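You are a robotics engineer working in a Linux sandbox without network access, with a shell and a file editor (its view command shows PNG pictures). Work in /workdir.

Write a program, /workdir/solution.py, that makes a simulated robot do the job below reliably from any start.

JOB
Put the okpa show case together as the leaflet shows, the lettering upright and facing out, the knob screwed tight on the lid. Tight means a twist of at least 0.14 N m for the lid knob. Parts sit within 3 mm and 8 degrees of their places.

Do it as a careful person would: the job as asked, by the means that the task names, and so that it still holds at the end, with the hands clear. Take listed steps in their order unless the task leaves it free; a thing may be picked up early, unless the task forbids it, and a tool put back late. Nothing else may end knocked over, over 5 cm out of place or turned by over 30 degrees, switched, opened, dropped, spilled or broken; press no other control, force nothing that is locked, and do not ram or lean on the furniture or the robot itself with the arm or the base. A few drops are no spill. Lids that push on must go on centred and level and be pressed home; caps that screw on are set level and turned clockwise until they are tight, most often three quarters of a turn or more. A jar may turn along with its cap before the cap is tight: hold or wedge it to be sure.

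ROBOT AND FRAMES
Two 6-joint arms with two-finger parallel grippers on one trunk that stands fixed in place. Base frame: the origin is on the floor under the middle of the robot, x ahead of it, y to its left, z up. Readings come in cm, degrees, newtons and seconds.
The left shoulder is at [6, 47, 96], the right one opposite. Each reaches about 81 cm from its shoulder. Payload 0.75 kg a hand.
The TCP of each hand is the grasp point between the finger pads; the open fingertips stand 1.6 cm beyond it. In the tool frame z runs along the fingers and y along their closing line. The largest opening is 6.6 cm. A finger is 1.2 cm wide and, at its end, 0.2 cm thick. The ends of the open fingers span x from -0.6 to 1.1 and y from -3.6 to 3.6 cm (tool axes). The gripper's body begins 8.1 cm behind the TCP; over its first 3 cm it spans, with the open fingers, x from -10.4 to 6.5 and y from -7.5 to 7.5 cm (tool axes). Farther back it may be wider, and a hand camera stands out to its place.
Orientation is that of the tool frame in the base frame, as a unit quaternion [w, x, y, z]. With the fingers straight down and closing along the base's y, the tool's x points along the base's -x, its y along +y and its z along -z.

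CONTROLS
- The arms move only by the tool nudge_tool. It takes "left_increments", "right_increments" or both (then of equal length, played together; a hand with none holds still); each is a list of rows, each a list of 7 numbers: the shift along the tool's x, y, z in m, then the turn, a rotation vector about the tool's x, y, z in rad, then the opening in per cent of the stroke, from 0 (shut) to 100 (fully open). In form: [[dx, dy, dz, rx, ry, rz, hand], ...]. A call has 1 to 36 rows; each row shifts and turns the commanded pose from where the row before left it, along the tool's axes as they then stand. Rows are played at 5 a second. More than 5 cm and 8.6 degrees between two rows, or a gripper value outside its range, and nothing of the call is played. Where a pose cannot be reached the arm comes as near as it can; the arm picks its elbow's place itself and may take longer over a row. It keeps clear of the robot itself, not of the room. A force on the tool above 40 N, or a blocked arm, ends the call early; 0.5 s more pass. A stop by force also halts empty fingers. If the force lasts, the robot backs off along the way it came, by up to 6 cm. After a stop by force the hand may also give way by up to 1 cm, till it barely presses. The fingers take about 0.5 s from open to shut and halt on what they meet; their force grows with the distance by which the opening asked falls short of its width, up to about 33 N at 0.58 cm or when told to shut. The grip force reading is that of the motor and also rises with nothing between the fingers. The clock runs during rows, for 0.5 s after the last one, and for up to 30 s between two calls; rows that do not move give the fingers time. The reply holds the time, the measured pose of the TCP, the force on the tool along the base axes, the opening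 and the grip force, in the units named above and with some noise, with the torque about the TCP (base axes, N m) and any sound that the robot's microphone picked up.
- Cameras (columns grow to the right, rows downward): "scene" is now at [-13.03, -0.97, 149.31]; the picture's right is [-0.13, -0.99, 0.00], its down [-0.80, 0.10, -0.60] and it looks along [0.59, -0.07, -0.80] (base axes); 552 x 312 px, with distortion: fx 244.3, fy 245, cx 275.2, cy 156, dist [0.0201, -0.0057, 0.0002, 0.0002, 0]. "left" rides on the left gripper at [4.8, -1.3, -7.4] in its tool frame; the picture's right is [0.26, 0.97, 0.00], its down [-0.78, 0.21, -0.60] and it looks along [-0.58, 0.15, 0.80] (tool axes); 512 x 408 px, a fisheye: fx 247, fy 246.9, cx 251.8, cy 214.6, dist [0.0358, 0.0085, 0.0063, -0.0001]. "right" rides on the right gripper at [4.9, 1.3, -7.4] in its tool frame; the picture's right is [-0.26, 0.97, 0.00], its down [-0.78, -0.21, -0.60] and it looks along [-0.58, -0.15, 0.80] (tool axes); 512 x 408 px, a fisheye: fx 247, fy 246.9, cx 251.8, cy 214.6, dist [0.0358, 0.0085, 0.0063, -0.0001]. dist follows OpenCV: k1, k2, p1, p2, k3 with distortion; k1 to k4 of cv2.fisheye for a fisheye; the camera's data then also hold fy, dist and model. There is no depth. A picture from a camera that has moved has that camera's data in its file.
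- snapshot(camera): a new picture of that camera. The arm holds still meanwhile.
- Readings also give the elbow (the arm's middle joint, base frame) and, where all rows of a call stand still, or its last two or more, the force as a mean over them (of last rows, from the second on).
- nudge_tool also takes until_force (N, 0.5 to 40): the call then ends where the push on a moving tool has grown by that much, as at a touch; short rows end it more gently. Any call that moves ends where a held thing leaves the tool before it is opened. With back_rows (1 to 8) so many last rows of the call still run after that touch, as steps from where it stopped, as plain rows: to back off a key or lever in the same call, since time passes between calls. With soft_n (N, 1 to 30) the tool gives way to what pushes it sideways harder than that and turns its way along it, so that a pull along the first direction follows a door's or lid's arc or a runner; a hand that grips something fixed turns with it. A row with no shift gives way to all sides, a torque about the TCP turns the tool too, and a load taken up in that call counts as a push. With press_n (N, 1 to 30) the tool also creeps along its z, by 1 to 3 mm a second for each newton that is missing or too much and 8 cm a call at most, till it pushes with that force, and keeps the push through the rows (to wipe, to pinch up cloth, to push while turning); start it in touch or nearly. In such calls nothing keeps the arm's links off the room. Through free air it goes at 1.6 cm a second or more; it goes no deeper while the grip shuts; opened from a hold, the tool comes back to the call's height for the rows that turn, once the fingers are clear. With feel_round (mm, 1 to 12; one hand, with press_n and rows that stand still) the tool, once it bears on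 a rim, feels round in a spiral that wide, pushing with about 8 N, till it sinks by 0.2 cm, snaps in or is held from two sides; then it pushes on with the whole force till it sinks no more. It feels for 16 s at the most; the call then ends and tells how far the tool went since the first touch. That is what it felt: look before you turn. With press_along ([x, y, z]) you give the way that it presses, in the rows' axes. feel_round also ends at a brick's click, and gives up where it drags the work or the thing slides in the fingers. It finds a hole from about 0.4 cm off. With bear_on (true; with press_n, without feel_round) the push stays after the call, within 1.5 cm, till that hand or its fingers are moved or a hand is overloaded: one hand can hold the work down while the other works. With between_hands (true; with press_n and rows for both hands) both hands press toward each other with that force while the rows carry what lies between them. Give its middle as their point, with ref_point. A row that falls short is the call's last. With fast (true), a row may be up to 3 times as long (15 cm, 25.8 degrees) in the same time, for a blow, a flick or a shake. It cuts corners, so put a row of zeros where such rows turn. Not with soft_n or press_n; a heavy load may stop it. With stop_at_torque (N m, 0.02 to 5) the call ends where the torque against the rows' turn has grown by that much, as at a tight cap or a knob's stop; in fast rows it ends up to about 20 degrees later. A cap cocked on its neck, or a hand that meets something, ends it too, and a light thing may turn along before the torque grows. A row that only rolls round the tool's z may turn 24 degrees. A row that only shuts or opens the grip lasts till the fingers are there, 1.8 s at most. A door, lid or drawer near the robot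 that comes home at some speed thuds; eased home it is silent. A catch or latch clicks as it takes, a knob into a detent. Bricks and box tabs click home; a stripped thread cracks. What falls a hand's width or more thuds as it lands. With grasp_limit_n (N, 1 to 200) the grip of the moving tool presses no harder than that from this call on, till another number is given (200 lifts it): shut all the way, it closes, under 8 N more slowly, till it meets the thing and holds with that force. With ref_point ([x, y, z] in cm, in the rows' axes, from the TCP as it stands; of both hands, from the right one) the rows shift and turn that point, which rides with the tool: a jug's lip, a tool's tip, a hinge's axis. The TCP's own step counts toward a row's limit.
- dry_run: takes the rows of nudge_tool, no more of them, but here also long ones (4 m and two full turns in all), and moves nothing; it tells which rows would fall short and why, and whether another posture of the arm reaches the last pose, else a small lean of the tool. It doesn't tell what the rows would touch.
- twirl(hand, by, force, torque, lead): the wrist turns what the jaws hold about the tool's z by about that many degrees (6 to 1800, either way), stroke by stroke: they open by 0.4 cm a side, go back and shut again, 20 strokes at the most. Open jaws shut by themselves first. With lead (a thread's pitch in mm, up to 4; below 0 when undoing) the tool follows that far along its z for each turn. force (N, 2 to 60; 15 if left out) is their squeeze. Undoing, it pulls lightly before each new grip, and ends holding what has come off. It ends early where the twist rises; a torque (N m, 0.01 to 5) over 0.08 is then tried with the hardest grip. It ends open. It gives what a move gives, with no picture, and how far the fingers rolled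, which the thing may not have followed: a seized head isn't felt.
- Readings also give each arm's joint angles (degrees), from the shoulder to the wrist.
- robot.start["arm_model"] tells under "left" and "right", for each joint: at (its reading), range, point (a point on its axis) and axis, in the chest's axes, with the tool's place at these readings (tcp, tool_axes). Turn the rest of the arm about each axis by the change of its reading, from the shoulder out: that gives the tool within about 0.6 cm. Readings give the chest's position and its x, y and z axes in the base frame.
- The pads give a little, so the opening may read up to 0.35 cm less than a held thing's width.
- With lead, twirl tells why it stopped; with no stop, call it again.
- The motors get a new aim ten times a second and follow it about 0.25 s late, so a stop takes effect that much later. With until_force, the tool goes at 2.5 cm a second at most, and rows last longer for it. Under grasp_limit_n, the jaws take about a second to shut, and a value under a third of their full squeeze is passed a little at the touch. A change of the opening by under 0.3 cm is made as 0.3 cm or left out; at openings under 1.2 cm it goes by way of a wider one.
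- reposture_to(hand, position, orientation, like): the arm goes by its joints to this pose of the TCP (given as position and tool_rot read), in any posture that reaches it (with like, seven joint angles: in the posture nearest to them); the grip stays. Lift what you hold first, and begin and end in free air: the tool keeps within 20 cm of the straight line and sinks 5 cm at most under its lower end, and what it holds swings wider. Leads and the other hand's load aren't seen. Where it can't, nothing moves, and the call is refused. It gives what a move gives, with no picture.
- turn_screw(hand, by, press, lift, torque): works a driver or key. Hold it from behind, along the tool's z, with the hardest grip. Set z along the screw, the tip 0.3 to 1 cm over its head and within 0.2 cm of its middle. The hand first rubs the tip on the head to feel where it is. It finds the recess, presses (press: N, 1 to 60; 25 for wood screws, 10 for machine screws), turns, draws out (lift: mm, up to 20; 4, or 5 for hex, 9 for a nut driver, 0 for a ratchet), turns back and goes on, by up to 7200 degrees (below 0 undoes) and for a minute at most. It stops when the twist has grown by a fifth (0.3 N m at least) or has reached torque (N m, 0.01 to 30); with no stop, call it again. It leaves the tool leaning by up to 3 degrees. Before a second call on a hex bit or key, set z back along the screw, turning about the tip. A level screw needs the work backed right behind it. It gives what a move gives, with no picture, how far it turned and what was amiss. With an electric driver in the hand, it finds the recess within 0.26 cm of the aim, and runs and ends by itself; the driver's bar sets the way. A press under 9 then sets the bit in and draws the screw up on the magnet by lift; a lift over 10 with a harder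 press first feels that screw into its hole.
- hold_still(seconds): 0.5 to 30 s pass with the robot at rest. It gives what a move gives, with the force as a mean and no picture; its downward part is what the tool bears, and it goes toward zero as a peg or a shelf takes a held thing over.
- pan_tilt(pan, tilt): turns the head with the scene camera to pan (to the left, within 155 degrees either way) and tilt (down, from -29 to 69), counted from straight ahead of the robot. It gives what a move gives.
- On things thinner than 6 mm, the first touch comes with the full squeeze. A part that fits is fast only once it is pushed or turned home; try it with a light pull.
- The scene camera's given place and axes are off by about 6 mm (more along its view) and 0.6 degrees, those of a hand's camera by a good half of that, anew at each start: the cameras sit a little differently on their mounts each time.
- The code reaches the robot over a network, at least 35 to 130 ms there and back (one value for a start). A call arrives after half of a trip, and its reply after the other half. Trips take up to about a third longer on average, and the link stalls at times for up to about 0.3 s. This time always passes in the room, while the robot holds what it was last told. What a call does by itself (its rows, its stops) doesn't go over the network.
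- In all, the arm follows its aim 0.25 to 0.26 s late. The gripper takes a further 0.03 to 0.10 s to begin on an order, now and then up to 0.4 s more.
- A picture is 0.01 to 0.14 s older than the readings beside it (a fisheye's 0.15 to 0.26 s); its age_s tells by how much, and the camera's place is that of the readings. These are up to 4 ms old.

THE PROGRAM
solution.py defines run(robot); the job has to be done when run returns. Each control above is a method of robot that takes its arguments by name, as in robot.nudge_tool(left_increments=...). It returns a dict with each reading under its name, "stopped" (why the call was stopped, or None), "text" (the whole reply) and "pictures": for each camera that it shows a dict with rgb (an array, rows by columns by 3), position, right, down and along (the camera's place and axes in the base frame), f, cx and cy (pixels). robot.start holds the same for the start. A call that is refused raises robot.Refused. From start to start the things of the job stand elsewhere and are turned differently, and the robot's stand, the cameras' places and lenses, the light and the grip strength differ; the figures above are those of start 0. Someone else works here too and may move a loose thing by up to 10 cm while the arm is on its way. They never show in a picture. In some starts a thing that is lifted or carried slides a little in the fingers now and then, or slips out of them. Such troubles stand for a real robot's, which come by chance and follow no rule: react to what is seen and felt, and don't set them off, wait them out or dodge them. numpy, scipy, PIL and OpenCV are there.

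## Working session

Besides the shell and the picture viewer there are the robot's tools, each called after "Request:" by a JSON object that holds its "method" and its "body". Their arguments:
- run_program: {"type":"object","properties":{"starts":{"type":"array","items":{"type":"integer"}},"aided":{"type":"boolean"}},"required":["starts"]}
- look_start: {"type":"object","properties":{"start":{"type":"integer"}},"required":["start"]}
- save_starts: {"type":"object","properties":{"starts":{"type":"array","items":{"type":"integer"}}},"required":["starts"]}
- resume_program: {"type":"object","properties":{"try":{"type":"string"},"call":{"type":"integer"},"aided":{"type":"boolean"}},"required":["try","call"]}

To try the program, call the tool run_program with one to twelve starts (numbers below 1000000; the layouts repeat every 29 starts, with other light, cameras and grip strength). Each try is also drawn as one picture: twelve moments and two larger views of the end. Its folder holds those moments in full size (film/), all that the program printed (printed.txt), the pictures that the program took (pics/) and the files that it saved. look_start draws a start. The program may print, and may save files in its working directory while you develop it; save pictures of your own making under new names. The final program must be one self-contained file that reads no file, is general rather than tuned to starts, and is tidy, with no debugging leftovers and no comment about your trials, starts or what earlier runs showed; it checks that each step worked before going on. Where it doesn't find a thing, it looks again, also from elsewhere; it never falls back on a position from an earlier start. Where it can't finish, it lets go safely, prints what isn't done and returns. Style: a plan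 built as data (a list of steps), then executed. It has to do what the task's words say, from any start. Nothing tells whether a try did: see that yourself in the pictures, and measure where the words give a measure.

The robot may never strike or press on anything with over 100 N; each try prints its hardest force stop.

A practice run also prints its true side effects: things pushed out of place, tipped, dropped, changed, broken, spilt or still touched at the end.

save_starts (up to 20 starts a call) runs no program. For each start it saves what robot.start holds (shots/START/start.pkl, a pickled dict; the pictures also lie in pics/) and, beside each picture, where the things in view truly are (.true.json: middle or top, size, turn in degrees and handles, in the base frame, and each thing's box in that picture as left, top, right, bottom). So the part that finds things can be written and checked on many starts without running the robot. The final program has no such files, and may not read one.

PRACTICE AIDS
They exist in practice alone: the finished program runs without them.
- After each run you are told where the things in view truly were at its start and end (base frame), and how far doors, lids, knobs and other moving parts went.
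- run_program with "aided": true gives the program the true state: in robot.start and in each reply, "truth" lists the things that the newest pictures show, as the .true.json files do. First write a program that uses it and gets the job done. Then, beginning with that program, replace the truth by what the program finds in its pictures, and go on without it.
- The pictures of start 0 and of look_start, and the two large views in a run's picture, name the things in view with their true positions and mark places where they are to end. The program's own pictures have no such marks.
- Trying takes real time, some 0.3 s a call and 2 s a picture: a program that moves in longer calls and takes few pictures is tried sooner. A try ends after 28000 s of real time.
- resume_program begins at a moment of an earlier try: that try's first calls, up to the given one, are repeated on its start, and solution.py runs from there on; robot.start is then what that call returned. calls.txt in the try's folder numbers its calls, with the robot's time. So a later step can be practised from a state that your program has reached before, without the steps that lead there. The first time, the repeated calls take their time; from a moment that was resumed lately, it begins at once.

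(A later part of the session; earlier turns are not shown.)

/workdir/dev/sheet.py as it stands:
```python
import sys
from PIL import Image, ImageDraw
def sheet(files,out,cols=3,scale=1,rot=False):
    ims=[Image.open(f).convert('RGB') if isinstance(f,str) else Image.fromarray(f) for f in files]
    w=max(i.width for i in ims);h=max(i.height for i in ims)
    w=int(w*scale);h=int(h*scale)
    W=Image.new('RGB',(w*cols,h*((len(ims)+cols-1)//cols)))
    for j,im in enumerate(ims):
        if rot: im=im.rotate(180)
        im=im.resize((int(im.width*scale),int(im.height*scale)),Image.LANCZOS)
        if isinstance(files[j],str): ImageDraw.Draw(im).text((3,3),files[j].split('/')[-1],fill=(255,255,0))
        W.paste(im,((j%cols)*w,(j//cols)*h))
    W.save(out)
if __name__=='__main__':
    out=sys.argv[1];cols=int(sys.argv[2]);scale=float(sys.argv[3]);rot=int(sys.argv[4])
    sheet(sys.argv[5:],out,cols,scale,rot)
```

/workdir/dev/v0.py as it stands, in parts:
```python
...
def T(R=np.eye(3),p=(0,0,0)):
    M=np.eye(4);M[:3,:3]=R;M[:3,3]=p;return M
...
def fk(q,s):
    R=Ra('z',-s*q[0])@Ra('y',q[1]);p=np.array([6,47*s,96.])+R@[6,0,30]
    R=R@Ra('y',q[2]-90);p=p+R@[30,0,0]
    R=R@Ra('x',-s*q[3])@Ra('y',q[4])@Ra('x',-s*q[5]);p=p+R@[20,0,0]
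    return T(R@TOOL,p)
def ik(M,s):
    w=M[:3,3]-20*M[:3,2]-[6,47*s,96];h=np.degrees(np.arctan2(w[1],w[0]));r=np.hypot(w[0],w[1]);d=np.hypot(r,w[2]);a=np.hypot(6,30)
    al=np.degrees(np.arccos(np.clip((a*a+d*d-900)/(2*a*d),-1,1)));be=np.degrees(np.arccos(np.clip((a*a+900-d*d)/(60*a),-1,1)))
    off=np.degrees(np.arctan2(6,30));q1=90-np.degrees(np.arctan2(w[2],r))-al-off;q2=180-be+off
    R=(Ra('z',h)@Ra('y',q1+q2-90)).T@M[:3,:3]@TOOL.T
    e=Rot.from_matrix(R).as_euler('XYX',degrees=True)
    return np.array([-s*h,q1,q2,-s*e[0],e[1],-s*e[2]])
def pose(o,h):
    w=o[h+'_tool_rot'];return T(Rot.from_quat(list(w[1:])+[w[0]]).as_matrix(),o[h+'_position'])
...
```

```bash
cd /workdir; cat dev/v0.py; cat dev/v1.py; cat dev/a8.py; cat dev/layouts.py; cat dev/ls.py
```

```text
import numpy as np, cv2, pickle, json
from scipy.spatial.transform import Rotation as Rot
from scipy.optimize import least_squares
from scipy.ndimage import map_coordinates
def T(R=np.eye(3),p=(0,0,0)):
    M=np.eye(4);M[:3,:3]=R;M[:3,3]=p;return M
def Rz(d): return Rot.from_euler('z',d,degrees=True).as_matrix()
def inv(M): return T(M[:3,:3].T,-M[:3,:3].T@M[:3,3])
def app(M,P): return np.asarray(P,float)@M[:3,:3].T+M[:3,3]
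def dT(x): return T(Rot.from_rotvec(x[3:]).as_matrix(),x[:3])
class Cam:
    def __init__(s,p):
        s.rgb=p['rgb'];s.f=np.array([p['f'],p['fy']]);s.c=np.array([p['cx'],p['cy']]);s.k=np.array(p['dist']);s.fish=p['model']=='fisheye'
        U,_,V=np.linalg.svd(np.array([p['right'],p['down'],p['along']]).T)
        s.T=T(U@V,p['position'])
    def pc(s,Q):
        if s.fish:
            r=np.hypot(Q[...,0],Q[...,1])+1e-9;t=np.arctan2(r,Q[...,2]);k=s.k;t2=t*t
            return Q[...,:2]*(t*(1+t2*(k[0]+t2*(k[1]+t2*(k[2]+t2*k[3]))))/r)[...,None]*s.f+s.c
        x=Q[...,:2]/Q[...,2:];r2=(x*x).sum(-1,keepdims=True);k=s.k
        return x*(1+k[0]*r2+k[1]*r2*r2)*s.f+s.c
    def proj(s,P,M=None): return s.pc(app(inv(s.T if M is None else M),P))
    def ray(s,uv):
        x=(np.asarray(uv,float)-s.c)/s.f;d=np.linalg.norm(x,axis=-1,keepdims=True)+1e-9;t=d.copy();k=s.k
        for _ in range(12):
            t2=t*t;t=d/(1+t2*(k[0]+t2*(k[1]+t2*(k[2]+t2*k[3]))))
        return np.concatenate([x/d*np.sin(t),np.cos(t)],-1)
def samp(img,uv):
    return cv2.remap(img.astype(np.float32),uv[...,0].astype(np.float32),uv[...,1].astype(np.float32),cv2.INTER_CUBIC)
def rect(a,b,z,c=(0,0)):
    P=np.array([[a,b,z],[-a,b,z],[-a,-b,z],[a,-b,z]],float)+[c[0],c[1],0]
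    return [(P[i],P[(i+1)%4]) for i in range(4)]
def pts(segs,step=.4,trim=.2):
    P=[];D=[];I=[]
    for i,(a,b) in enumerate(segs):
        L=np.linalg.norm(b-a);n=max(2,int(L/step));t=np.linspace(trim/L,1-trim/L,n)[:,None]
        P.append(a+t*(b-a));D.append(np.tile((b-a)/L,(n,1)));I+= [i]*n
    return np.vstack(P),np.vstack(D),np.array(I)
def draw(cam,segs,M=None,scale=2,col=(255,255,0),img=None):
    if img is None: img=cv2.resize(cam.rgb,None,fx=scale,fy=scale,interpolation=cv2.INTER_CUBIC)
    P,_,_=pts(segs,.25,0)
    for u in (cam.proj(P,M)+.5)*scale-.5:
        if 0<=u[0]<img.shape[1]-1 and 0<=u[1]<img.shape[0]-1: img[int(u[1]+.5),int(u[0]+.5)]=col
    return img
def save(f,img): cv2.imwrite(f,np.clip(img,0,255).astype(np.uint8)[...,::-1])
def warp(cam,M,O,xr,yr,z,res):
    X,Y=np.meshgrid(np.arange(xr[0],xr[1],res),np.arange(yr[1],yr[0],-res))
    return samp(cam.rgb,cam.proj(app(O,np.stack([X,Y,X*0+z],-1)),M))
def Ra(ax,d): return Rot.from_euler(ax,d,degrees=True).as_matrix()
TOOL=np.array([[0,0,1.],[0,1,0],[-1,0,0]])
def fk(q,s):
    R=Ra('z',-s*q[0])@Ra('y',q[1]);p=np.array([6,47*s,96.])+R@[6,0,30]
    R=R@Ra('y',q[2]-90);p=p+R@[30,0,0]
    R=R@Ra('x',-s*q[3])@Ra('y',q[4])@Ra('x',-s*q[5]);p=p+R@[20,0,0]
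    return T(R@TOOL,p)
def ik(M,s):
    w=M[:3,3]-20*M[:3,2]-[6,47*s,96];h=np.degrees(np.arctan2(w[1],w[0]));r=np.hypot(w[0],w[1]);d=np.hypot(r,w[2]);a=np.hypot(6,30)
    al=np.degrees(np.arccos(np.clip((a*a+d*d-900)/(2*a*d),-1,1)));be=np.degrees(np.arccos(np.clip((a*a+900-d*d)/(60*a),-1,1)))
    off=np.degrees(np.arctan2(6,30));q1=90-np.degrees(np.arctan2(w[2],r))-al-off;q2=180-be+off
    R=(Ra('z',h)@Ra('y',q1+q2-90)).T@M[:3,:3]@TOOL.T
    e=Rot.from_matrix(R).as_euler('XYX',degrees=True)
    return np.array([-s*h,q1,q2,-s*e[0],e[1],-s*e[2]])
def pose(o,h):
    w=o[h+'_tool_rot'];return T(Rot.from_quat(list(w[1:])+[w[0]]).as_matrix(),o[h+'_position'])
np.set_printoptions(precision=2,suppress=True,linewidth=170)
from v0 import *
from scipy.ndimage import gaussian_filter1d, maximum_filter1d
def channels(rgb):
    r,g,b=np.moveaxis(rgb,-1,0);s=r+g+b+30
    return dict(blue=(b-r)/s*4,light=np.log(s)*2.5,wood=(r-b)/s*7,red=(r-g)/s*3)
def prism(poly,z0,z1,cue,skip=''):
    poly=np.array(poly,float);E=[];n=len(poly);up=np.array([0,0,1.])
    N=[np.array([d[1],-d[0],0])/np.hypot(*d) for d in np.roll(poly,-1,0)-poly]
    for i in range(n):
        a,b=poly[i],poly[(i+1)%n]
        if 't' not in skip:E.append(([*a,z1],[*b,z1],up,N[i],cue))
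        if 'b' not in skip:E.append(([*a,z0],[*b,z0],-up,N[i],cue))
        if 'v' not in skip and np.cross(N[i-1],N[i])[2]>0:E.append(([*a,z0],[*a,z1],N[i-1],N[i],cue))
    return E
def rc(a,b,x=0,y=0): return [(x+a,y+b),(x-a,y+b),(x-a,y-b),(x+a,y-b)]
def mark(poly,z,cue):
    return [(a,b,n1,None,cue) for a,b,n1,_,_ in prism(poly,z,z,cue,'bv')]
def samples(edges,C,cam,boxes=(),step=5):
    """C camera pose in body frame"""
    out=[];eye=C[:3,3];Ci=inv(C)
    for k,(a,b,n1,n2,cue) in enumerate(edges):
        a=np.array(a,float);b=np.array(b,float);v=eye-a;d=(b-a)/np.linalg.norm(b-a);v=v-d*(v@d);v/=np.linalg.norm(v)
        if n2 is None:
            if v@n1<.1: continue
            ins=np.cross(n1,d)
        else:
            f1,f2=v@n1,v@n2
            if max(f1,f2)<=0: continue
            ins=-(n1+n2)
            if min(f1,f2)>0: cue='any'
        t=np.linspace(0,1,60)[:,None];u=cam.pc(app(Ci,a+t*(b-a)));s=np.r_[0,np.cumsum(np.linalg.norm(np.diff(u,axis=0),axis=1))]
        if s[-1]<7: continue
        t=np.interp(np.linspace(3.5,s[-1]-3.5,int((s[-1]-7)/step)+1),s,t[:,0])[:,None]
        for p in a+t*(b-a): out.append((p,d,ins,cue,k))
    if not out: return None
    P,D,I,cue,K=[np.array(x) for x in zip(*out)]
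    u=cam.pc(app(Ci,P));ok=(u>4).all(1)&(u[:,0]<cam.rgb.shape[1]-5)&(u[:,1]<cam.rgb.shape[0]-5)
    if cam.fish: ok&=np.linalg.norm(u-cam.c,axis=1)<272
    for lo,hi in boxes:
        r=eye-P;t0=(np.array(lo)+.03-P)/r;t1=(np.array(hi)-.03-P)/r
        a=np.minimum(t0,t1).max(1);b=np.maximum(t0,t1).min(1);ok&=~((a<b)&(b>0)&(a<1))
    return P[ok],D[ok],I[ok],cue[ok],K[ok]
def profiles(cam,Q,Dq,Iq,cue,R):
    u=cam.pc(Q);t=cam.pc(Q+.01*Dq)-u;t/=np.linalg.norm(t,axis=1,keepdims=True);n=t[:,::-1]*[1,-1]
    n*=np.sign(((cam.pc(Q+.01*Iq)-u)*n).sum(1))[:,None]
    s=np.arange(-R-4,R+4.1,.5)
    img=cam.rgb.astype(np.float32)
    V=sum(samp(img,u[:,None]+n[:,None]*s[:,None]+t[:,None]*k) for k in(-2,-1,0,1,2))/5
    G=np.linalg.norm(gaussian_filter1d(V,1.4,axis=1,order=1),axis=2)*2
    ch=channels(np.maximum(V,0));gate=np.ones_like(G)
    for c in set(cue)-{'any'}:
        m=cue==c;x=ch[c.strip('-')][m]*(-1 if c[0]=='-' else 1);gate[m]=np.clip((np.roll(x,-5,1)-np.roll(x,5,1))*2-.2,0,1)
    dark=(V.max(2)<cam.dark)&(ch['blue']<.4)
    gate*=1-maximum_filter1d(dark.astype(float),11,axis=1)
    return u,n,s[8:-8],G[:,8:-8],gate[:,8:-8]
def jac(f,n,eps=1e-4):
    f0=f(np.zeros(n));return np.stack([(f(np.eye(n)[i]*eps)-f0)/eps for i in range(n)],-1)
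def fit(cam,C,edges,boxes,sig,coarse=True,seed=0):
    """refine camera pose C (in body frame)"""
    rs=np.random.RandomState(seed);cam.dark=getattr(cam,'dark',75)
    sig=np.array(sig,float);x=np.zeros(6)
    sched=[(30,1.),(14,.4),(7,.2)] if coarse else []
    for R,sc in sched+[(4,0),(3,0),(2.5,0),(2.5,0)]:
        Cx=C@dT(x);S=samples(edges,Cx,cam,boxes)
        if S is None or len(S[0])<10: return None
        P,D,I,cue,K=S;Ci=inv(Cx)
        u,n,s,G,gate=profiles(cam,app(Ci,P),D@Ci[:3,:3].T,I@Ci[:3,:3].T,cue,R)
        J=jac(lambda d:(cam.pc(app(inv(C@dT(x+d)),P))*n).sum(1),6)
        resp=G/(G+6)*gate*np.where(cue=='any',.4,1)[:,None]
        if sc:
            mu=np.zeros(6);cov=np.diag((sig*sc)**2)
            for it,blur in enumerate((R/5,R/7,R/10,R/14,R/20)):
                B=gaussian_filter1d(maximum_filter1d(resp,int(blur*2)+1,axis=1),blur*2,axis=1,mode='constant')
                X=rs.multivariate_normal(mu,cov,1500);X[0]=mu
                idx=np.clip(np.rint((X@J.T+R)*2).astype(int),0,len(s)-1)
                sc_=B[np.arange(len(P)),idx].sum(1)-.5*(((X+x)/sig)**2).sum(1)
                el=X[np.argsort(-sc_)[:60]];mu=el.mean(0);cov=np.cov(el.T)*1.5
            x=x+mu
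        else:
            sco=resp*np.exp(-.5*(s/R*1.2)**2);pk=(G>=np.roll(G,1,1))&(G>=np.roll(G,-1,1));pk[:,[0,-1]]=False
            i=np.clip((sco*pk).argmax(1),1,len(s)-2);a=np.arange(len(P));g0,g1,g2=G[a,i-1],G[a,i],G[a,i+1]
            r=s[i]+.25*(g0-g2)/np.minimum(g0-2*g1+g2,-1e-6);w=(resp*pk)[a,i]**2;w[w<.02]=0
            d=np.zeros(6)
            for _ in range(8):
                ww=w/(1+((r-J@d)/(R*.2))**2)**2/.3**2
                H=J.T@(J*ww[:,None])+np.diag(sig**-2.);d=np.linalg.solve(H,J.T@(ww*r)-x/sig**2)
            x=x+d
    e=r-J@d;good=(w>.05)&(np.abs(e)<1)
    return dict(C=C@dT(x),x=x,n=len(P),good=int(good.sum()),rms=float(np.sqrt(np.mean(e[good]**2))),P=P,K=K,uv=u+n*r[:,None],nrm=n,ok=good,w=w,e=e,H=H)
def show(cam,f,scale=2):
    img=cv2.resize(cam.rgb,None,fx=scale,fy=scale,interpolation=cv2.INTER_CUBIC)
    for u,g in zip((cam.pc(app(inv(f['C']),f['P']))+.5)*scale-.5,f['ok']):
        cv2.circle(img,(int(u[0]+.5),int(u[1]+.5)),1,(0,255,0) if g else (255,0,0),-1)
    return img
def plinth(d):
    top,wx,wy,wz,sx,sy,sw=d
    E=prism(rc(13,9.5),0,top,'blue')+mark(rc(wx,wy),top+wz,'-blue')
    for x,y in rc(sx,sy): E+=mark(rc(sw,sw,x,y),top,'-light')
    return E,[((-13,-9.5,0),(13,9.5,top))]
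import sys; sys.path.insert(0,'dev')
from v1 import *
from sheet import sheet
F=pickle.load(open('/tmp/F.pkl','rb'))
def loft(A,B,cue):
    A=np.array(A,float);B=np.array(B,float);c=(A.mean(0)+B.mean(0))/2;n=len(A);N=[]
    for i in range(n):
        j=(i+1)%n;v=np.cross(B[j]-A[i],B[i]-A[j]);v/=np.linalg.norm(v);N.append(v*np.sign(v@(A[i]+A[j]+B[i]+B[j]-4*c)))
    tip=np.array([0,0,1.]);E=[]
    for i in range(n): E+=[(A[i],A[i]+(B[i]-A[i])*.75,N[i-1],N[i],cue),(A[i],A[(i+1)%n],tip,N[i],cue)]
    return E
def finger(d,g):
    xa,xb,za,zb,t,xc,xd,xe,ye,y0,y1=d;E=[]
    for s in(1,-1):
        f=lambda P:[(x,s*(y+g/2),z) for x,y,z in P]
        E+=loft(f([(xa,y0,za),(xb,y0,zb),(xb,t,zb),(xa,t,za)]),f([(xc,y1,-4.5),(xd,y1,-4.5),(xd,ye,-4.5),(xe,ye,-4.5)]),'-light')
    return E
import v1
_s=v1.samples
def sil(*a,**k):
    S=_s(*a,**k);m=S[3]!='any';return [x[m] for x in S]
v1.samples=sil
D=[]
for c,f,e in F:
    h=e['cam']
    if e['tag']=='finger' and e['read'][h+'_opening']>1:
        m={'left':[.07,-.08,.62,-.1,.24,.13],'right':[.03,-.62,-.47,-.2,-.1,-.03]}[h]
        D.append([c,inv(pose(e['read'],h))@c.T@dT(np.array(m)*[1,1,1,.01745,.01745,.01745]),e['read'][h+'_opening'],np.array([.15,.15,.15,.003,.003,.003]),h])
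for i in range(29):
    s=pickle.load(open(f'shots/{i}/start.pkl','rb'))
    for h in('left','right'):
        c=Cam(s['pictures'][h]);D.append([c,inv(pose(s,h))@c.T,s[h+'_opening'],np.array([.25,.25,.4,.005,.005,.005]),h])
d=np.array([.8,-.15,1.55,1.55,.12,1.5,-2.2,1.7,2.1,-.03,.5])
for it in range(14):
    H=np.eye(len(d))/.5**2;g=np.zeros(len(d));X=[];ims=[]
    for k,(c,C0,op,sig,h) in enumerate(D):
        c.dark=0;E=finger(d,op);f=fit(c,C0,E,[],sig if it else sig*2);X.append(np.r_[f['x'][:3],np.degrees(f['x'][3:]),f['rms'],f['good']/f['n']])
        P,K,n=f['P'],f['K'],f['nrm'];pr=lambda P,x:(c.pc(app(inv(f['C']@dT(x)),P))*n).sum(1)
        t=np.array([np.linalg.norm(p-E[j][0])/np.linalg.norm(E[j][1]-E[j][0]) for p,j in zip(P,K)])
        Pd=lambda dd:(lambda E:np.array([E[j][0]*(1-u)+E[j][1]*u for j,u in zip(K,t)]))(finger(d+dd,op))
        Jd=jac(lambda dd:pr(Pd(dd),np.zeros(6)),len(d));Jc=jac(lambda x:pr(P,x),6)
        w=f['w']/(1+(f['e']/(2 if it<4 else .8))**2)**2/.25*(3 if k<6 else 1);Hc=Jc.T@(Jc*w[:,None])+np.diag(sig**-2.);Xc=Jc.T@(Jd*w[:,None])
        H+=Jd.T@(Jd*w[:,None])-Xc.T@np.linalg.solve(Hc,Xc);g+=Jd.T@(w*f['e'])-Xc.T@np.linalg.solve(Hc,Jc.T@(w*f['e'])-f['x']/sig**2)
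        if k in(0,2,5,8,9,12): ims.append(show(c,f,1)[120:])
    d=d+np.linalg.solve(H,g);X=np.array(X);print(d,X[:,6:].mean(0))
print(np.round(d,3).tolist());print(X[:6]);print(X[6::2].mean(0),X[6::2].std(0));print(X[7::2].mean(0),X[7::2].std(0));print(X[10:12])
sheet(ims,'pics/a.png',3,1)
import json,numpy as np
def truth(i):
    T={}
    for c in ['scene','left','right']:
        for t in json.load(open(f'/workdir/shots/{i}/pics/000_{c}.true.json'))['things']: T.setdefault((t['name'],tuple(t['centre'])),t)
    return list(T.values())
def r2(d): d=np.radians(d);return np.array([[np.cos(d),-np.sin(d)],[np.sin(d),np.cos(d)]])
def layout(i):
    T=truth(i);g=lambda n:[t for t in T if t['name']==n]
    ps=sorted(g('corner post'),key=lambda t:-t['centre'][1]);ya=ps[3]['yaw']
    L=np.mean([p['centre'][:2] for p in ps],0)-r2(ya)@[12.55,1.5]
    p=g('lettered pane')[0];yb=p['yaw']+90;R=np.array(p['centre'][:2])-r2(yb)@[3.6,0]
    pl=g('show case plinth')[0]
    return dict(L=(L,ya),R=(R,yb),P=(np.array(pl['centre'][:2]),pl['yaw']),edge=28 if L[0]>45.5 else 23)
import sys,pickle; sys.path.insert(0,'dev')
from sheet import sheet
log=[e for e in pickle.load(open(sys.argv[1]+'/log.pkl','rb')) if 'cam' in e]
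print([(i,e['tag'],e['cam']) for i,e in enumerate(log)])
idx=[int(a) for a in sys.argv[4:]]
sheet([log[i]['o']['pictures'][log[i]['cam']]['rgb'][::(1 if log[i]['cam']=='scene' else -1),::(1 if log[i]['cam']=='scene' else -1)].copy() for i in idx],'pics/a.png',int(sys.argv[2]),float(sys.argv[3]))
```

View /workdir/start0/pics/000_scene.png

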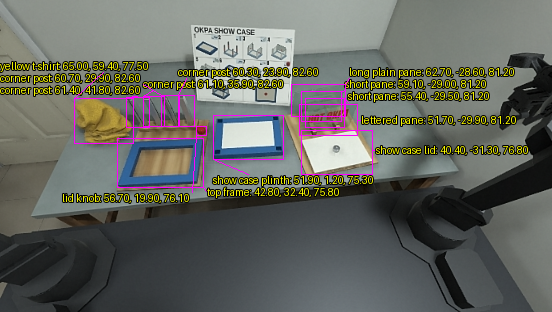

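```bash
cd /workdir; cat shots/0/pics/000_scene.true.json | head -c 5000; echo; ls runs/006_start2; cat dev/sheet.py; cat dev/a10.py; python3 dev/ls.py runs/005_start0 2 1 0
```

```text
{"time_s": 0.0, "things": [{"name": "show case plinth", "centre": [51.9, 1.2, 75.3], "size": [26.0, 19.0, 2.7], "yaw": -93.0, "tilt": 0, "foot_top_z": [74.0, 76.7], "box": [213, 115, 283, 159]}, {"name": "corner post", "centre": [61.4, 41.8, 82.6], "size": [2.0, 2.0, 15.5], "yaw": 87.0, "tilt": 0, "foot_top_z": [74.9, 90.4], "box": [126, 97, 149, 127]}, {"name": "corner post", "centre": [61.1, 35.9, 82.6], "size": [2.0, 2.0, 15.5], "yaw": -93.0, "tilt": 0, "foot_top_z": [74.9, 90.4], "box": [143, 96, 164, 126]}, {"name": "corner post", "centre": [60.7, 29.9, 82.6], "size": [2.0, 2.0, 15.5], "yaw": 177.0, "tilt": 0, "foot_top_z": [74.9, 90.4], "box": [161, 95, 179, 126]}, {"name": "corner post", "centre": [60.3, 23.9, 82.6], "size": [2.0, 2.0, 15.5], "yaw": -3.0, "tilt": 0, "foot_top_z": [74.9, 90.4], "box": [178, 95, 194, 126]}, {"name": "top frame", "centre": [42.8, 32.4, 75.8], "size": [26.0, 19.0, 1.8], "yaw": -93.0, "tilt": 0, "foot_top_z": [74.9, 76.7], "box": [117, 138, 203, 187]}, {"name": "lettered pane", "centre": [51.7, -29.9, 81.2], "size": [21.8, 0.3, 12.6], "yaw": -83.0, "tilt": 0, "foot_top_z": [74.9, 87.5], "box": [299, 104, 357, 135]}, {"name": "short pane", "centre": [55.4, -29.5, 81.2], "size": [14.8, 0.3, 12.6], "yaw": -83.0, "tilt": 0, "foot_top_z": [74.9, 87.5], "box": [305, 98, 344, 127]}, {"name": "short pane", "centre": [59.1, -29.0, 81.2], "size": [14.8, 0.3, 12.6], "yaw": -83.0, "tilt": 0, "foot_top_z": [74.9, 87.5], "box": [301, 91, 341, 121]}, {"name": "long plain pane", "centre": [62.7, -28.6, 81.2], "size": [21.8, 0.3, 12.6], "yaw": -83.0, "tilt": 0, "foot_top_z":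 [74.9, 87.5], "box": [291, 84, 345, 116]}, {"name": "show case lid", "centre": [40.4, -31.3, 76.8], "size": [22.4, 15.4, 3.8], "yaw": -83.0, "tilt": 0, "foot_top_z": [74.9, 78.7], "box": [301, 130, 372, 174]}, {"name": "lid knob", "centre": [56.7, 19.9, 76.1], "size": [3.4, 3.2, 2.4], "yaw": -6.0, "tilt": 0, "foot_top_z": [74.9, 77.3], "box": [196, 126, 206, 135]}, {"name": "yellow t-shirt", "centre": [65.0, 59.4, 77.5], "corners": [[56.5, 63.2, 75.0], [58.2, 48.6, 74.4], [75.0, 56.6, 74.6], [71.3, 69.6, 74.7]], "top_z": 86.7, "own_corners": [[64.5, 51.3, 74.2], [62.7, 58.9, 74.1], [74.8, 61.0, 74.1], [57.7, 53.3, 74.3]], "lies_open": 0.17, "neck": [70.3, 68.6, 74.2], "box": [74, 98, 133, 143]}]}
calls.txt
film
film.png
log.pkl
pics
printed.txt
solution.py
import sys
from PIL import Image, ImageDraw
def sheet(files,out,cols=3,scale=1,rot=False):
    ims=[Image.open(f).convert('RGB') if isinstance(f,str) else Image.fromarray(f) for f in files]
    w=max(i.width for i in ims);h=max(i.height for i in ims)
    w=int(w*scale);h=int(h*scale)
    W=Image.new('RGB',(w*cols,h*((len(ims)+cols-1)//cols)))
    for j,im in enumerate(ims):
        if rot: im=im.rotate(180)
        im=im.resize((int(im.width*scale),int(im.height*scale)),Image.LANCZOS)
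        if isinstance(files[j],str): ImageDraw.Draw(im).text((3,3),files[j].split('/')[-1],fill=(255,255,0))
        W.paste(im,((j%cols)*w,(j//cols)*h))
    W.save(out)
if __name__=='__main__':
    out=sys.argv[1];cols=int(sys.argv[2]);scale=float(sys.argv[3]);rot=int(sys.argv[4])
    sheet(sys.argv[5:],out,cols,scale,rot)
import sys; sys.path.insert(0,'dev')
from layouts import *
np.set_printoptions(precision=0,suppress=True,linewidth=170)
TH=np.radians(np.arange(0,91,3.));D=58.5
def need(P,z,u,s,off=0):
    w=P[:,None]-u[:,None]*(20*np.sin(TH)+off)[None,:,None]-[6,47*s]
    ok=np.sqrt((w**2).sum(2)+(z+20*np.cos(TH)-96)**2)<D
    return np.where(ok.any(1),np.degrees(TH[ok.argmax(1)]),120)
for i in range(29):
    l=layout(i);P0,y0=l['P']
    X,Y,A=[a.ravel() for a in np.meshgrid(np.arange(30,50,.5),np.arange(-25,20,.5),y0+np.arange(-28,29,4))]
    C=np.c_[X,Y];ex=np.c_[np.cos(np.radians(A)),np.sin(np.radians(A))];ey=ex[:,::-1]*[-1,1]
    ok=np.ones(len(C),bool)
    for a,b in((1,1),(1,-1),(-1,1),(-1,-1)):
        K=C+ex*13*a+ey*9.5*b
        ok&=(K[:,0]>l['edge']+.3)&(((K-l['L'][0])@r2(l['L'][1]))[:,1]<-14.8)&(((K-l['R'][0])@r2(l['R'][1]))[:,1]>14.8)
    C,ex,ey,A=C[ok],ex[ok],ey[ok],A[ok]
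    post=np.array([[np.min([need(C+ex*11.5*a+ey*8*b,90.6,u,s) for u in(ex,-ex,ey,-ey)],0) for s in(1,-1)] for a,b in((1,1),(1,-1),(-1,1),(-1,-1))])
    pane=np.array([[np.min([need(C+c,102.5,u*k,s,off) for k in(1,-1)],0) for s in(1,-1)] for c,u,off in((ex*11.5,ey,2),(-ex*11.5,ey,2),(ey*8,ex,3),(-ey*8,ex,3))])
    kd=np.min([np.hypot(np.linalg.norm(C-[6,47*s],axis=1),20) for s in(1,-1)],0)
    w=np.maximum(post.min(1).max(0),pane.min(1).max(0));k=np.argmin(w+10*np.maximum(kd-58,0)+.1*kd)
    print(i,'to',C[k],round(A[k]),'from',P0,y0,'post',post[:,:,k].ravel(),'pane',pane[:,:,k].ravel(),'knob %.1f'%kd[k],'best %.1f'%kd.min(),'| L-only posts',post[:,0].max(0).min(),'R-only pane',pane[:,1].min(1).max())
[(0, 'socket', 'left'), (1, 'socket', 'left'), (2, 'socket', 'left'), (3, 'socket', 'left'), (4, 'side', 'left'), (5, 'post', 'left'), (6, 'post', 'left'), (7, 'post', 'left'), (8, 'frame', 'left'), (9, 'frame', 'left'), (10, 'frame', 'left'), (11, 'frame', 'left'), (12, 'frame', 'scene'), (13, 'frame', 'scene'), (14, 'under', 'right'), (15, 'under', 'right'), (16, 'under', 'right'), (17, 'lid', 'right'), (18, 'lid', 'right'), (19, 'lid', 'right'), (20, 'lid', 'right'), (21, 'lid', 'right'), (22, 'lid', 'scene'), (23, 'lid', 'scene'), (24, 'lid', 'left')]
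```

```bash
cd /workdir; python3 dev/ls.py runs/005_start0 3 0.9 5 6 7 9 10 11 >/dev/null; python3 - <<'E'
import pickle,numpy as np
for i in range(0,29,3):
    s=pickle.load(open(f'/workdir/shots/{i}/start.pkl','rb'))
    print(i,s['chest position'],s['chest axes'],s['head pan, tilt'],s['left_position'],s['right_position'],np.round(s['pictures']['scene']['position'],1))
print(s.keys())
E
```

```text
0 [0.02, -0.01, 95.98] [[1.0, 0.0, 0.0], [0.0, 1.0, 0.0], [0.0, 0.0, 1.0]] [-7.2, 53.3] [34.83, 69.19, 106.98] [23.69, -66.8, 104.5] [-13.   -1.  149.3]
3 [0.0, -0.0, 95.99] [[1.0, 0.0004, 0.0], [-0.0004, 1.0, 0.0], [0.0, 0.0, 1.0]] [0.4, 56.0] [35.28, 0.66, 99.32] [34.29, -24.04, 108.73] [-13.3   0.  149. ]
6 [-0.01, 0.01, 96.0] [[1.0, 0.0004, 0.0], [-0.0004, 1.0, 0.0], [0.0, 0.0, 1.0]] [-18.9, 52.9] [27.83, 7.9, 106.98] [36.45, -20.34, 103.99] [-13.3  -2.5 149.4]
9 [0.01, 0.01, 95.99] [[1.0, 0.0, 0.0], [0.0, 1.0, 0.0], [0.0, 0.0, 1.0]] [-1.6, 60.1] [36.41, 20.53, 99.56] [31.77, -15.5, 106.05] [-13.8  -0.2 148.4]
12 [0.01, -0.01, 96.01] [[1.0, 0.0, 0.0], [0.0, 1.0, 0.0], [0.0, 0.0, 1.0]] [-12.0, 53.6] [39.65, 60.04, 94.8] [37.05, -44.78, 103.67] [-13.2  -1.6 149.3]
15 [-0.01, 0.01, 95.99] [[1.0, 0.0, 0.0], [0.0, 1.0, 0.0], [0.0, 0.0, 1.0]] [6.0, 48.4] [38.12, 63.76, 103.13] [32.26, -26.67, 108.34] [-12.5   0.8 150. ]
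18 [0.0, 0.0, 96.0] [[1.0, 0.0, 0.0], [0.0, 1.0, 0.0], [0.0, 0.0, 1.0]] [-14.3, 52.6] [37.96, 64.02, 102.82] [25.09, -77.25, 99.66] [-13.1  -1.9 149.4]
21 [-0.01, 0.01, 96.0] [[1.0, 0.0, 0.0], [0.0, 1.0, 0.0], [0.0, 0.0, 1.0]] [-8.5, 53.9] [33.59, 11.1, 101.13] [37.16, -27.71, 98.38] [-13.1  -1.1 149.2]
24 [-0.0, -0.0, 96.01] [[1.0, 0.0, 0.0], [0.0, 1.0, 0.0], [0.0, 0.0, 1.0]] [2.7, 55.8] [34.53, 7.41, 102.99] [32.0, -14.96, 102.54] [-13.3   0.4 149. ]
27 [-0.0, -0.01, 96.0] [[1.0, 0.0, 0.0], [0.0, 1.0, 0.0], [0.0, 0.0, 1.0]] [-1.9, 49.6] [33.38, 11.77, 104.61] [35.91, -21.28, 101.48] [-12.6  -0.3 149.8]
dict_keys(['stopped', 'text', 't', 'left_position', 'left_tool_rot', 'left_contact_force', 'left_ft_torque', 'left_opening', 'left_gripper_force', 'left_joint angles', 'left_elbow', 'right_position', 'right_tool_rot', 'right_contact_force', 'right_ft_torque', 'right_opening', 'right_gripper_force', 'right_joint angles', 'right_elbow', 'chest position', 'chest axes', 'head pan, tilt', 'pictures', 'arm_model'])
```

View /workdir/pics/a.png

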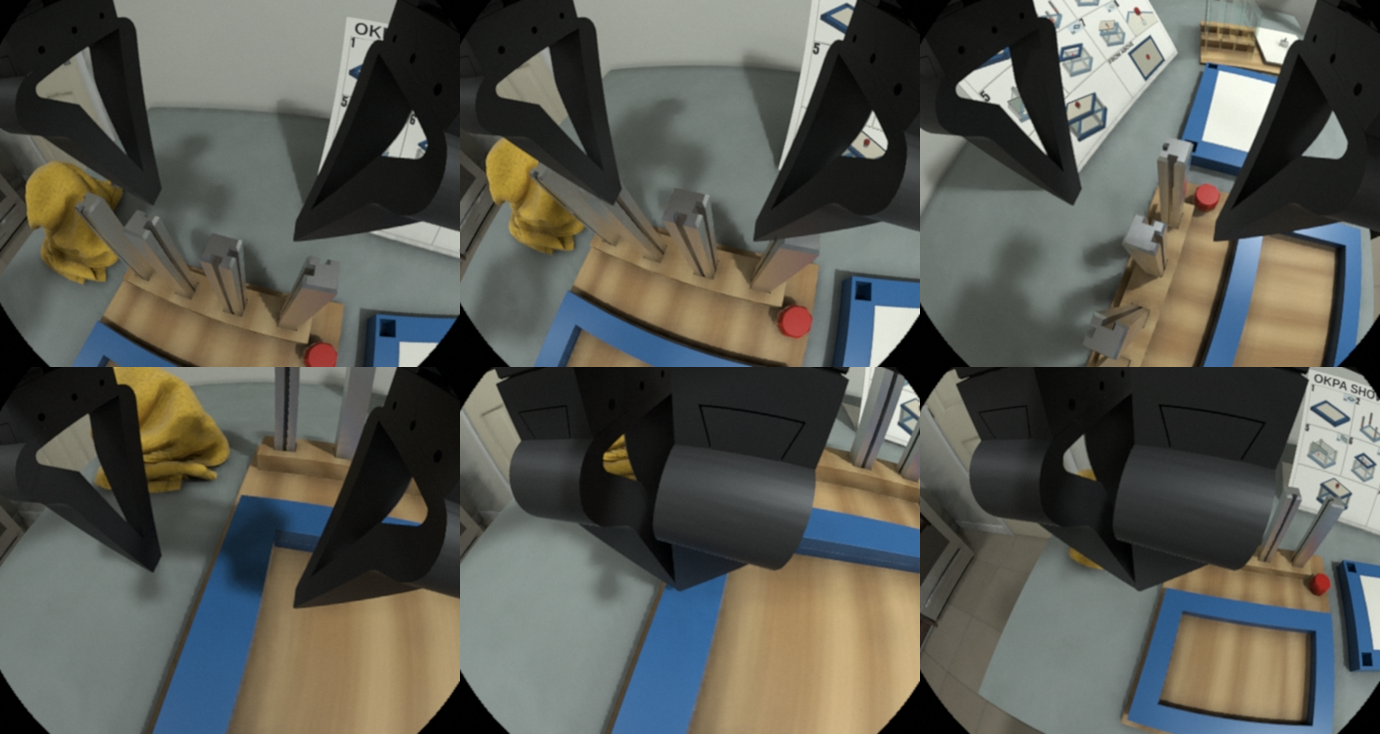

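```bash
cd /workdir; cat > dev/b1.py <<'E'
import sys; sys.path.insert(0,'dev')
from v0 import *
import matplotlib; matplotlib.use('Agg')
E
python3 -c "import matplotlib" ; cat > dev/b1.py <<'E'
import sys; sys.path.insert(0,'dev')
from v0 import *
def jac(q,s):
    M=fk(q,s);J=[]
    for i in range(6):
        N=fk(q+np.eye(6)[i]*.01,s);J.append(np.r_[(N[:3,3]-M[:3,3])/100,Rot.from_matrix(N[:3,:3]@M[:3,:3].T).as_rotvec()]/np.radians(.01))
    return np.array(J).T
for run in ['004_start0','006_start2']:
  log=[e for e in pickle.load(open(f'runs/{run}/log.pkl','rb')) if 'C' in e]
  for h,s in(('left',1),('right',-1)):
    E=[];Tq=[];Q=[];DQ=[];last=None
    for e in log:
        if e['hand']!=h: continue
        o=e['o'];q=ik(pose(o,h),s);qc=ik(e['C'],s)
        if np.abs(qc-q).max()>4: last=None;continue
        tau=-jac(q,s).T@np.r_[o[h+'_contact_force'],o[h+'_ft_torque']]
        if last is not None: E.append(qc-q);Tq.append(tau);Q.append(q);DQ.append(q-last)
        last=q
    if len(E)<10: continue
    E,Tq,Q,DQ=map(np.array,(E,Tq,Q,DQ));print(run,h,len(E))
    for j in range(6):
        A=np.c_[Tq[:,j],np.ones(len(E))];c=np.linalg.lstsq(A,E[:,j],rcond=None)[0]
        up=DQ[:,j]>.3;dn=DQ[:,j]<-.3
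        print(j,'e=%.2f*tau+%.2f res %.2f | e up %.2f±%.2f dn %.2f±%.2f | tau up %.2f±%.2f dn %.2f±%.2f'%(*c,np.std(A@c-E[:,j]),E[up,j].mean(),E[up,j].std(),E[dn,j].mean(),E[dn,j].std(),Tq[up,j].mean(),Tq[up,j].std(),Tq[dn,j].mean(),Tq[dn,j].std()))
    if run[2]=='4' and h=='left':
        for k in range(20,75): print(DQ[k],E[k],Tq[k])
E
python3 dev/b1.py; cat dev/x2.py | head -40
```

```text
006_start2 left 146
0 e=0.12*tau+0.41 res 0.18 | e up 0.80±0.16 dn 0.26±0.17 | tau up 0.08±0.31 dn -0.13±0.26
1 e=0.26*tau+-1.70 res 0.43 | e up -1.12±0.35 dn -2.17±0.35 | tau up -0.23±0.46 dn 0.02±0.30
2 e=0.13*tau+0.37 res 0.31 | e up 0.42±0.46 dn -0.04±0.52 | tau up 1.05±0.35 dn -1.26±0.28
3 e=0.11*tau+-0.55 res 0.17 | e up -0.39±0.29 dn -0.67±0.21 | tau up 0.02±0.10 dn -0.04±0.11
4 e=0.11*tau+-0.23 res 0.29 | e up 0.05±0.52 dn -0.07±0.23 | tau up -0.23±0.70 dn 0.34±0.59
5 e=5.19*tau+0.31 res 0.28 | e up 0.89±0.34 dn 0.09±0.46 | tau up 0.05±0.02 dn -0.03±0.02
006_start2 right 27
0 e=0.37*tau+0.02 res 0.24 | e up 0.34±0.12 dn -0.19±0.15 | tau up 0.20±0.31 dn -0.08±0.28
1 e=-0.88*tau+-1.12 res 0.64 | e up -0.32±0.28 dn -1.71±0.48 | tau up -0.47±0.38 dn 0.08±0.19
2 e=0.33*tau+-0.54 res 0.46 | e up -0.05±0.30 dn -1.06±0.49 | tau up 1.29±0.26 dn -1.21±0.39
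3 e=0.29*tau+0.01 res 0.17 | e up 0.17±0.15 dn -0.13±0.11 | tau up 0.06±0.12 dn -0.01±0.11
4 e=-0.08*tau+0.14 res 0.36 | e up 0.34±0.35 dn -0.09±0.24 | tau up -0.62±0.84 dn 0.36±0.86
5 e=6.01*tau+0.17 res 0.24 | e up 0.47±0.25 dn -0.12±0.21 | tau up 0.04±0.02 dn -0.03±0.02
def main(robot):
    L=Arm(robot,'left');R=Arm(robot,'right')
    L.go([38,33,105],DOWN)
    L.go([45,12,92],ori(0,0))
    print('steps')
    for ax in range(3):
        for sg in (1,-1):
            for i in range(5):
                d=np.zeros(3);d[ax]=.2*sg;L.go(L.cp+d)
    print('shake')
    for k in range(5):
        c=np.array([45,12,92.])+np.array([.1,.1,0])*k
        L.go(c+np.random.RandomState(k).uniform(-2,2,3))
        rows=[]
        for i in range(16):
            a=1.0*(1-i/16)
            rows+=L.rows(c+a*(-1)**i*np.array([.7,.7,.7]),Rot.from_rotvec(np.radians([1,1,1])*a*(-1)**i).as_matrix()@DOWN,5,8)
        rows+=L.rows(c,DOWN)
        L.play(rows)
    o=robot.hold_still(seconds=3);L.read(o);print(L.p-L.cp)
    L.go([43,12,79.5],ori(0,0)); snap(robot,'left','socket')
    L.go([41,12,85],ori(-30,0)); snap(robot,'left','socket')
    L.go([46,10,85],ori(-45,0)); snap(robot,'left','socket')
    L.go([46,6,92],ori(-45,0)); snap(robot,'left','socket')
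    L.go([38,12,85],ori(-45,20)); 
    L.go([38,12,79],ori(-45,40)); snap(robot,'left','side')
    L.go([40,15,100],ori(0,0))
    L.go([60,30,95],ori(0,15));snap(robot,'left','post')
    L.go([60.5,30,93],ori(0,0));snap(robot,'left','post')
    L.go([60.5,30,93],ori(0,0,90));snap(robot,'left','post')
    L.go([60.5,30,93],ori(0,0,0))
    L.go([43,43.7,90],ori(0,0,-3)); snap(robot,'left','frame')
    L.go([43.4,43.7,77.2],ori(-3,0,0)); snap(robot,'left','frame')
    L.grip(0); snap(robot,'left','frame')
    L.go([43.4,43.7,98],step=1.5); snap(robot,'left','frame');snap(robot,'scene','frame')
    L.go([36,15,105],ori(-3,0,0),step=2)
    L.go([36,15,105],Rx(-70)@ori(-3,0,0),step=2); snap(robot,'scene','frame')
    R.go([30,-30,105],ori(90,0))
    R.go([33,-8,105],ori(90,55)); snap(robot,'right','under')
    R.go([33,0,108],ori(90,55)); snap(robot,'right','under')Traceback (most recent call last):
  File "<string>", line 1, in <module>
    import matplotlib
ModuleNotFoundError: No module named 'matplotlib'
```

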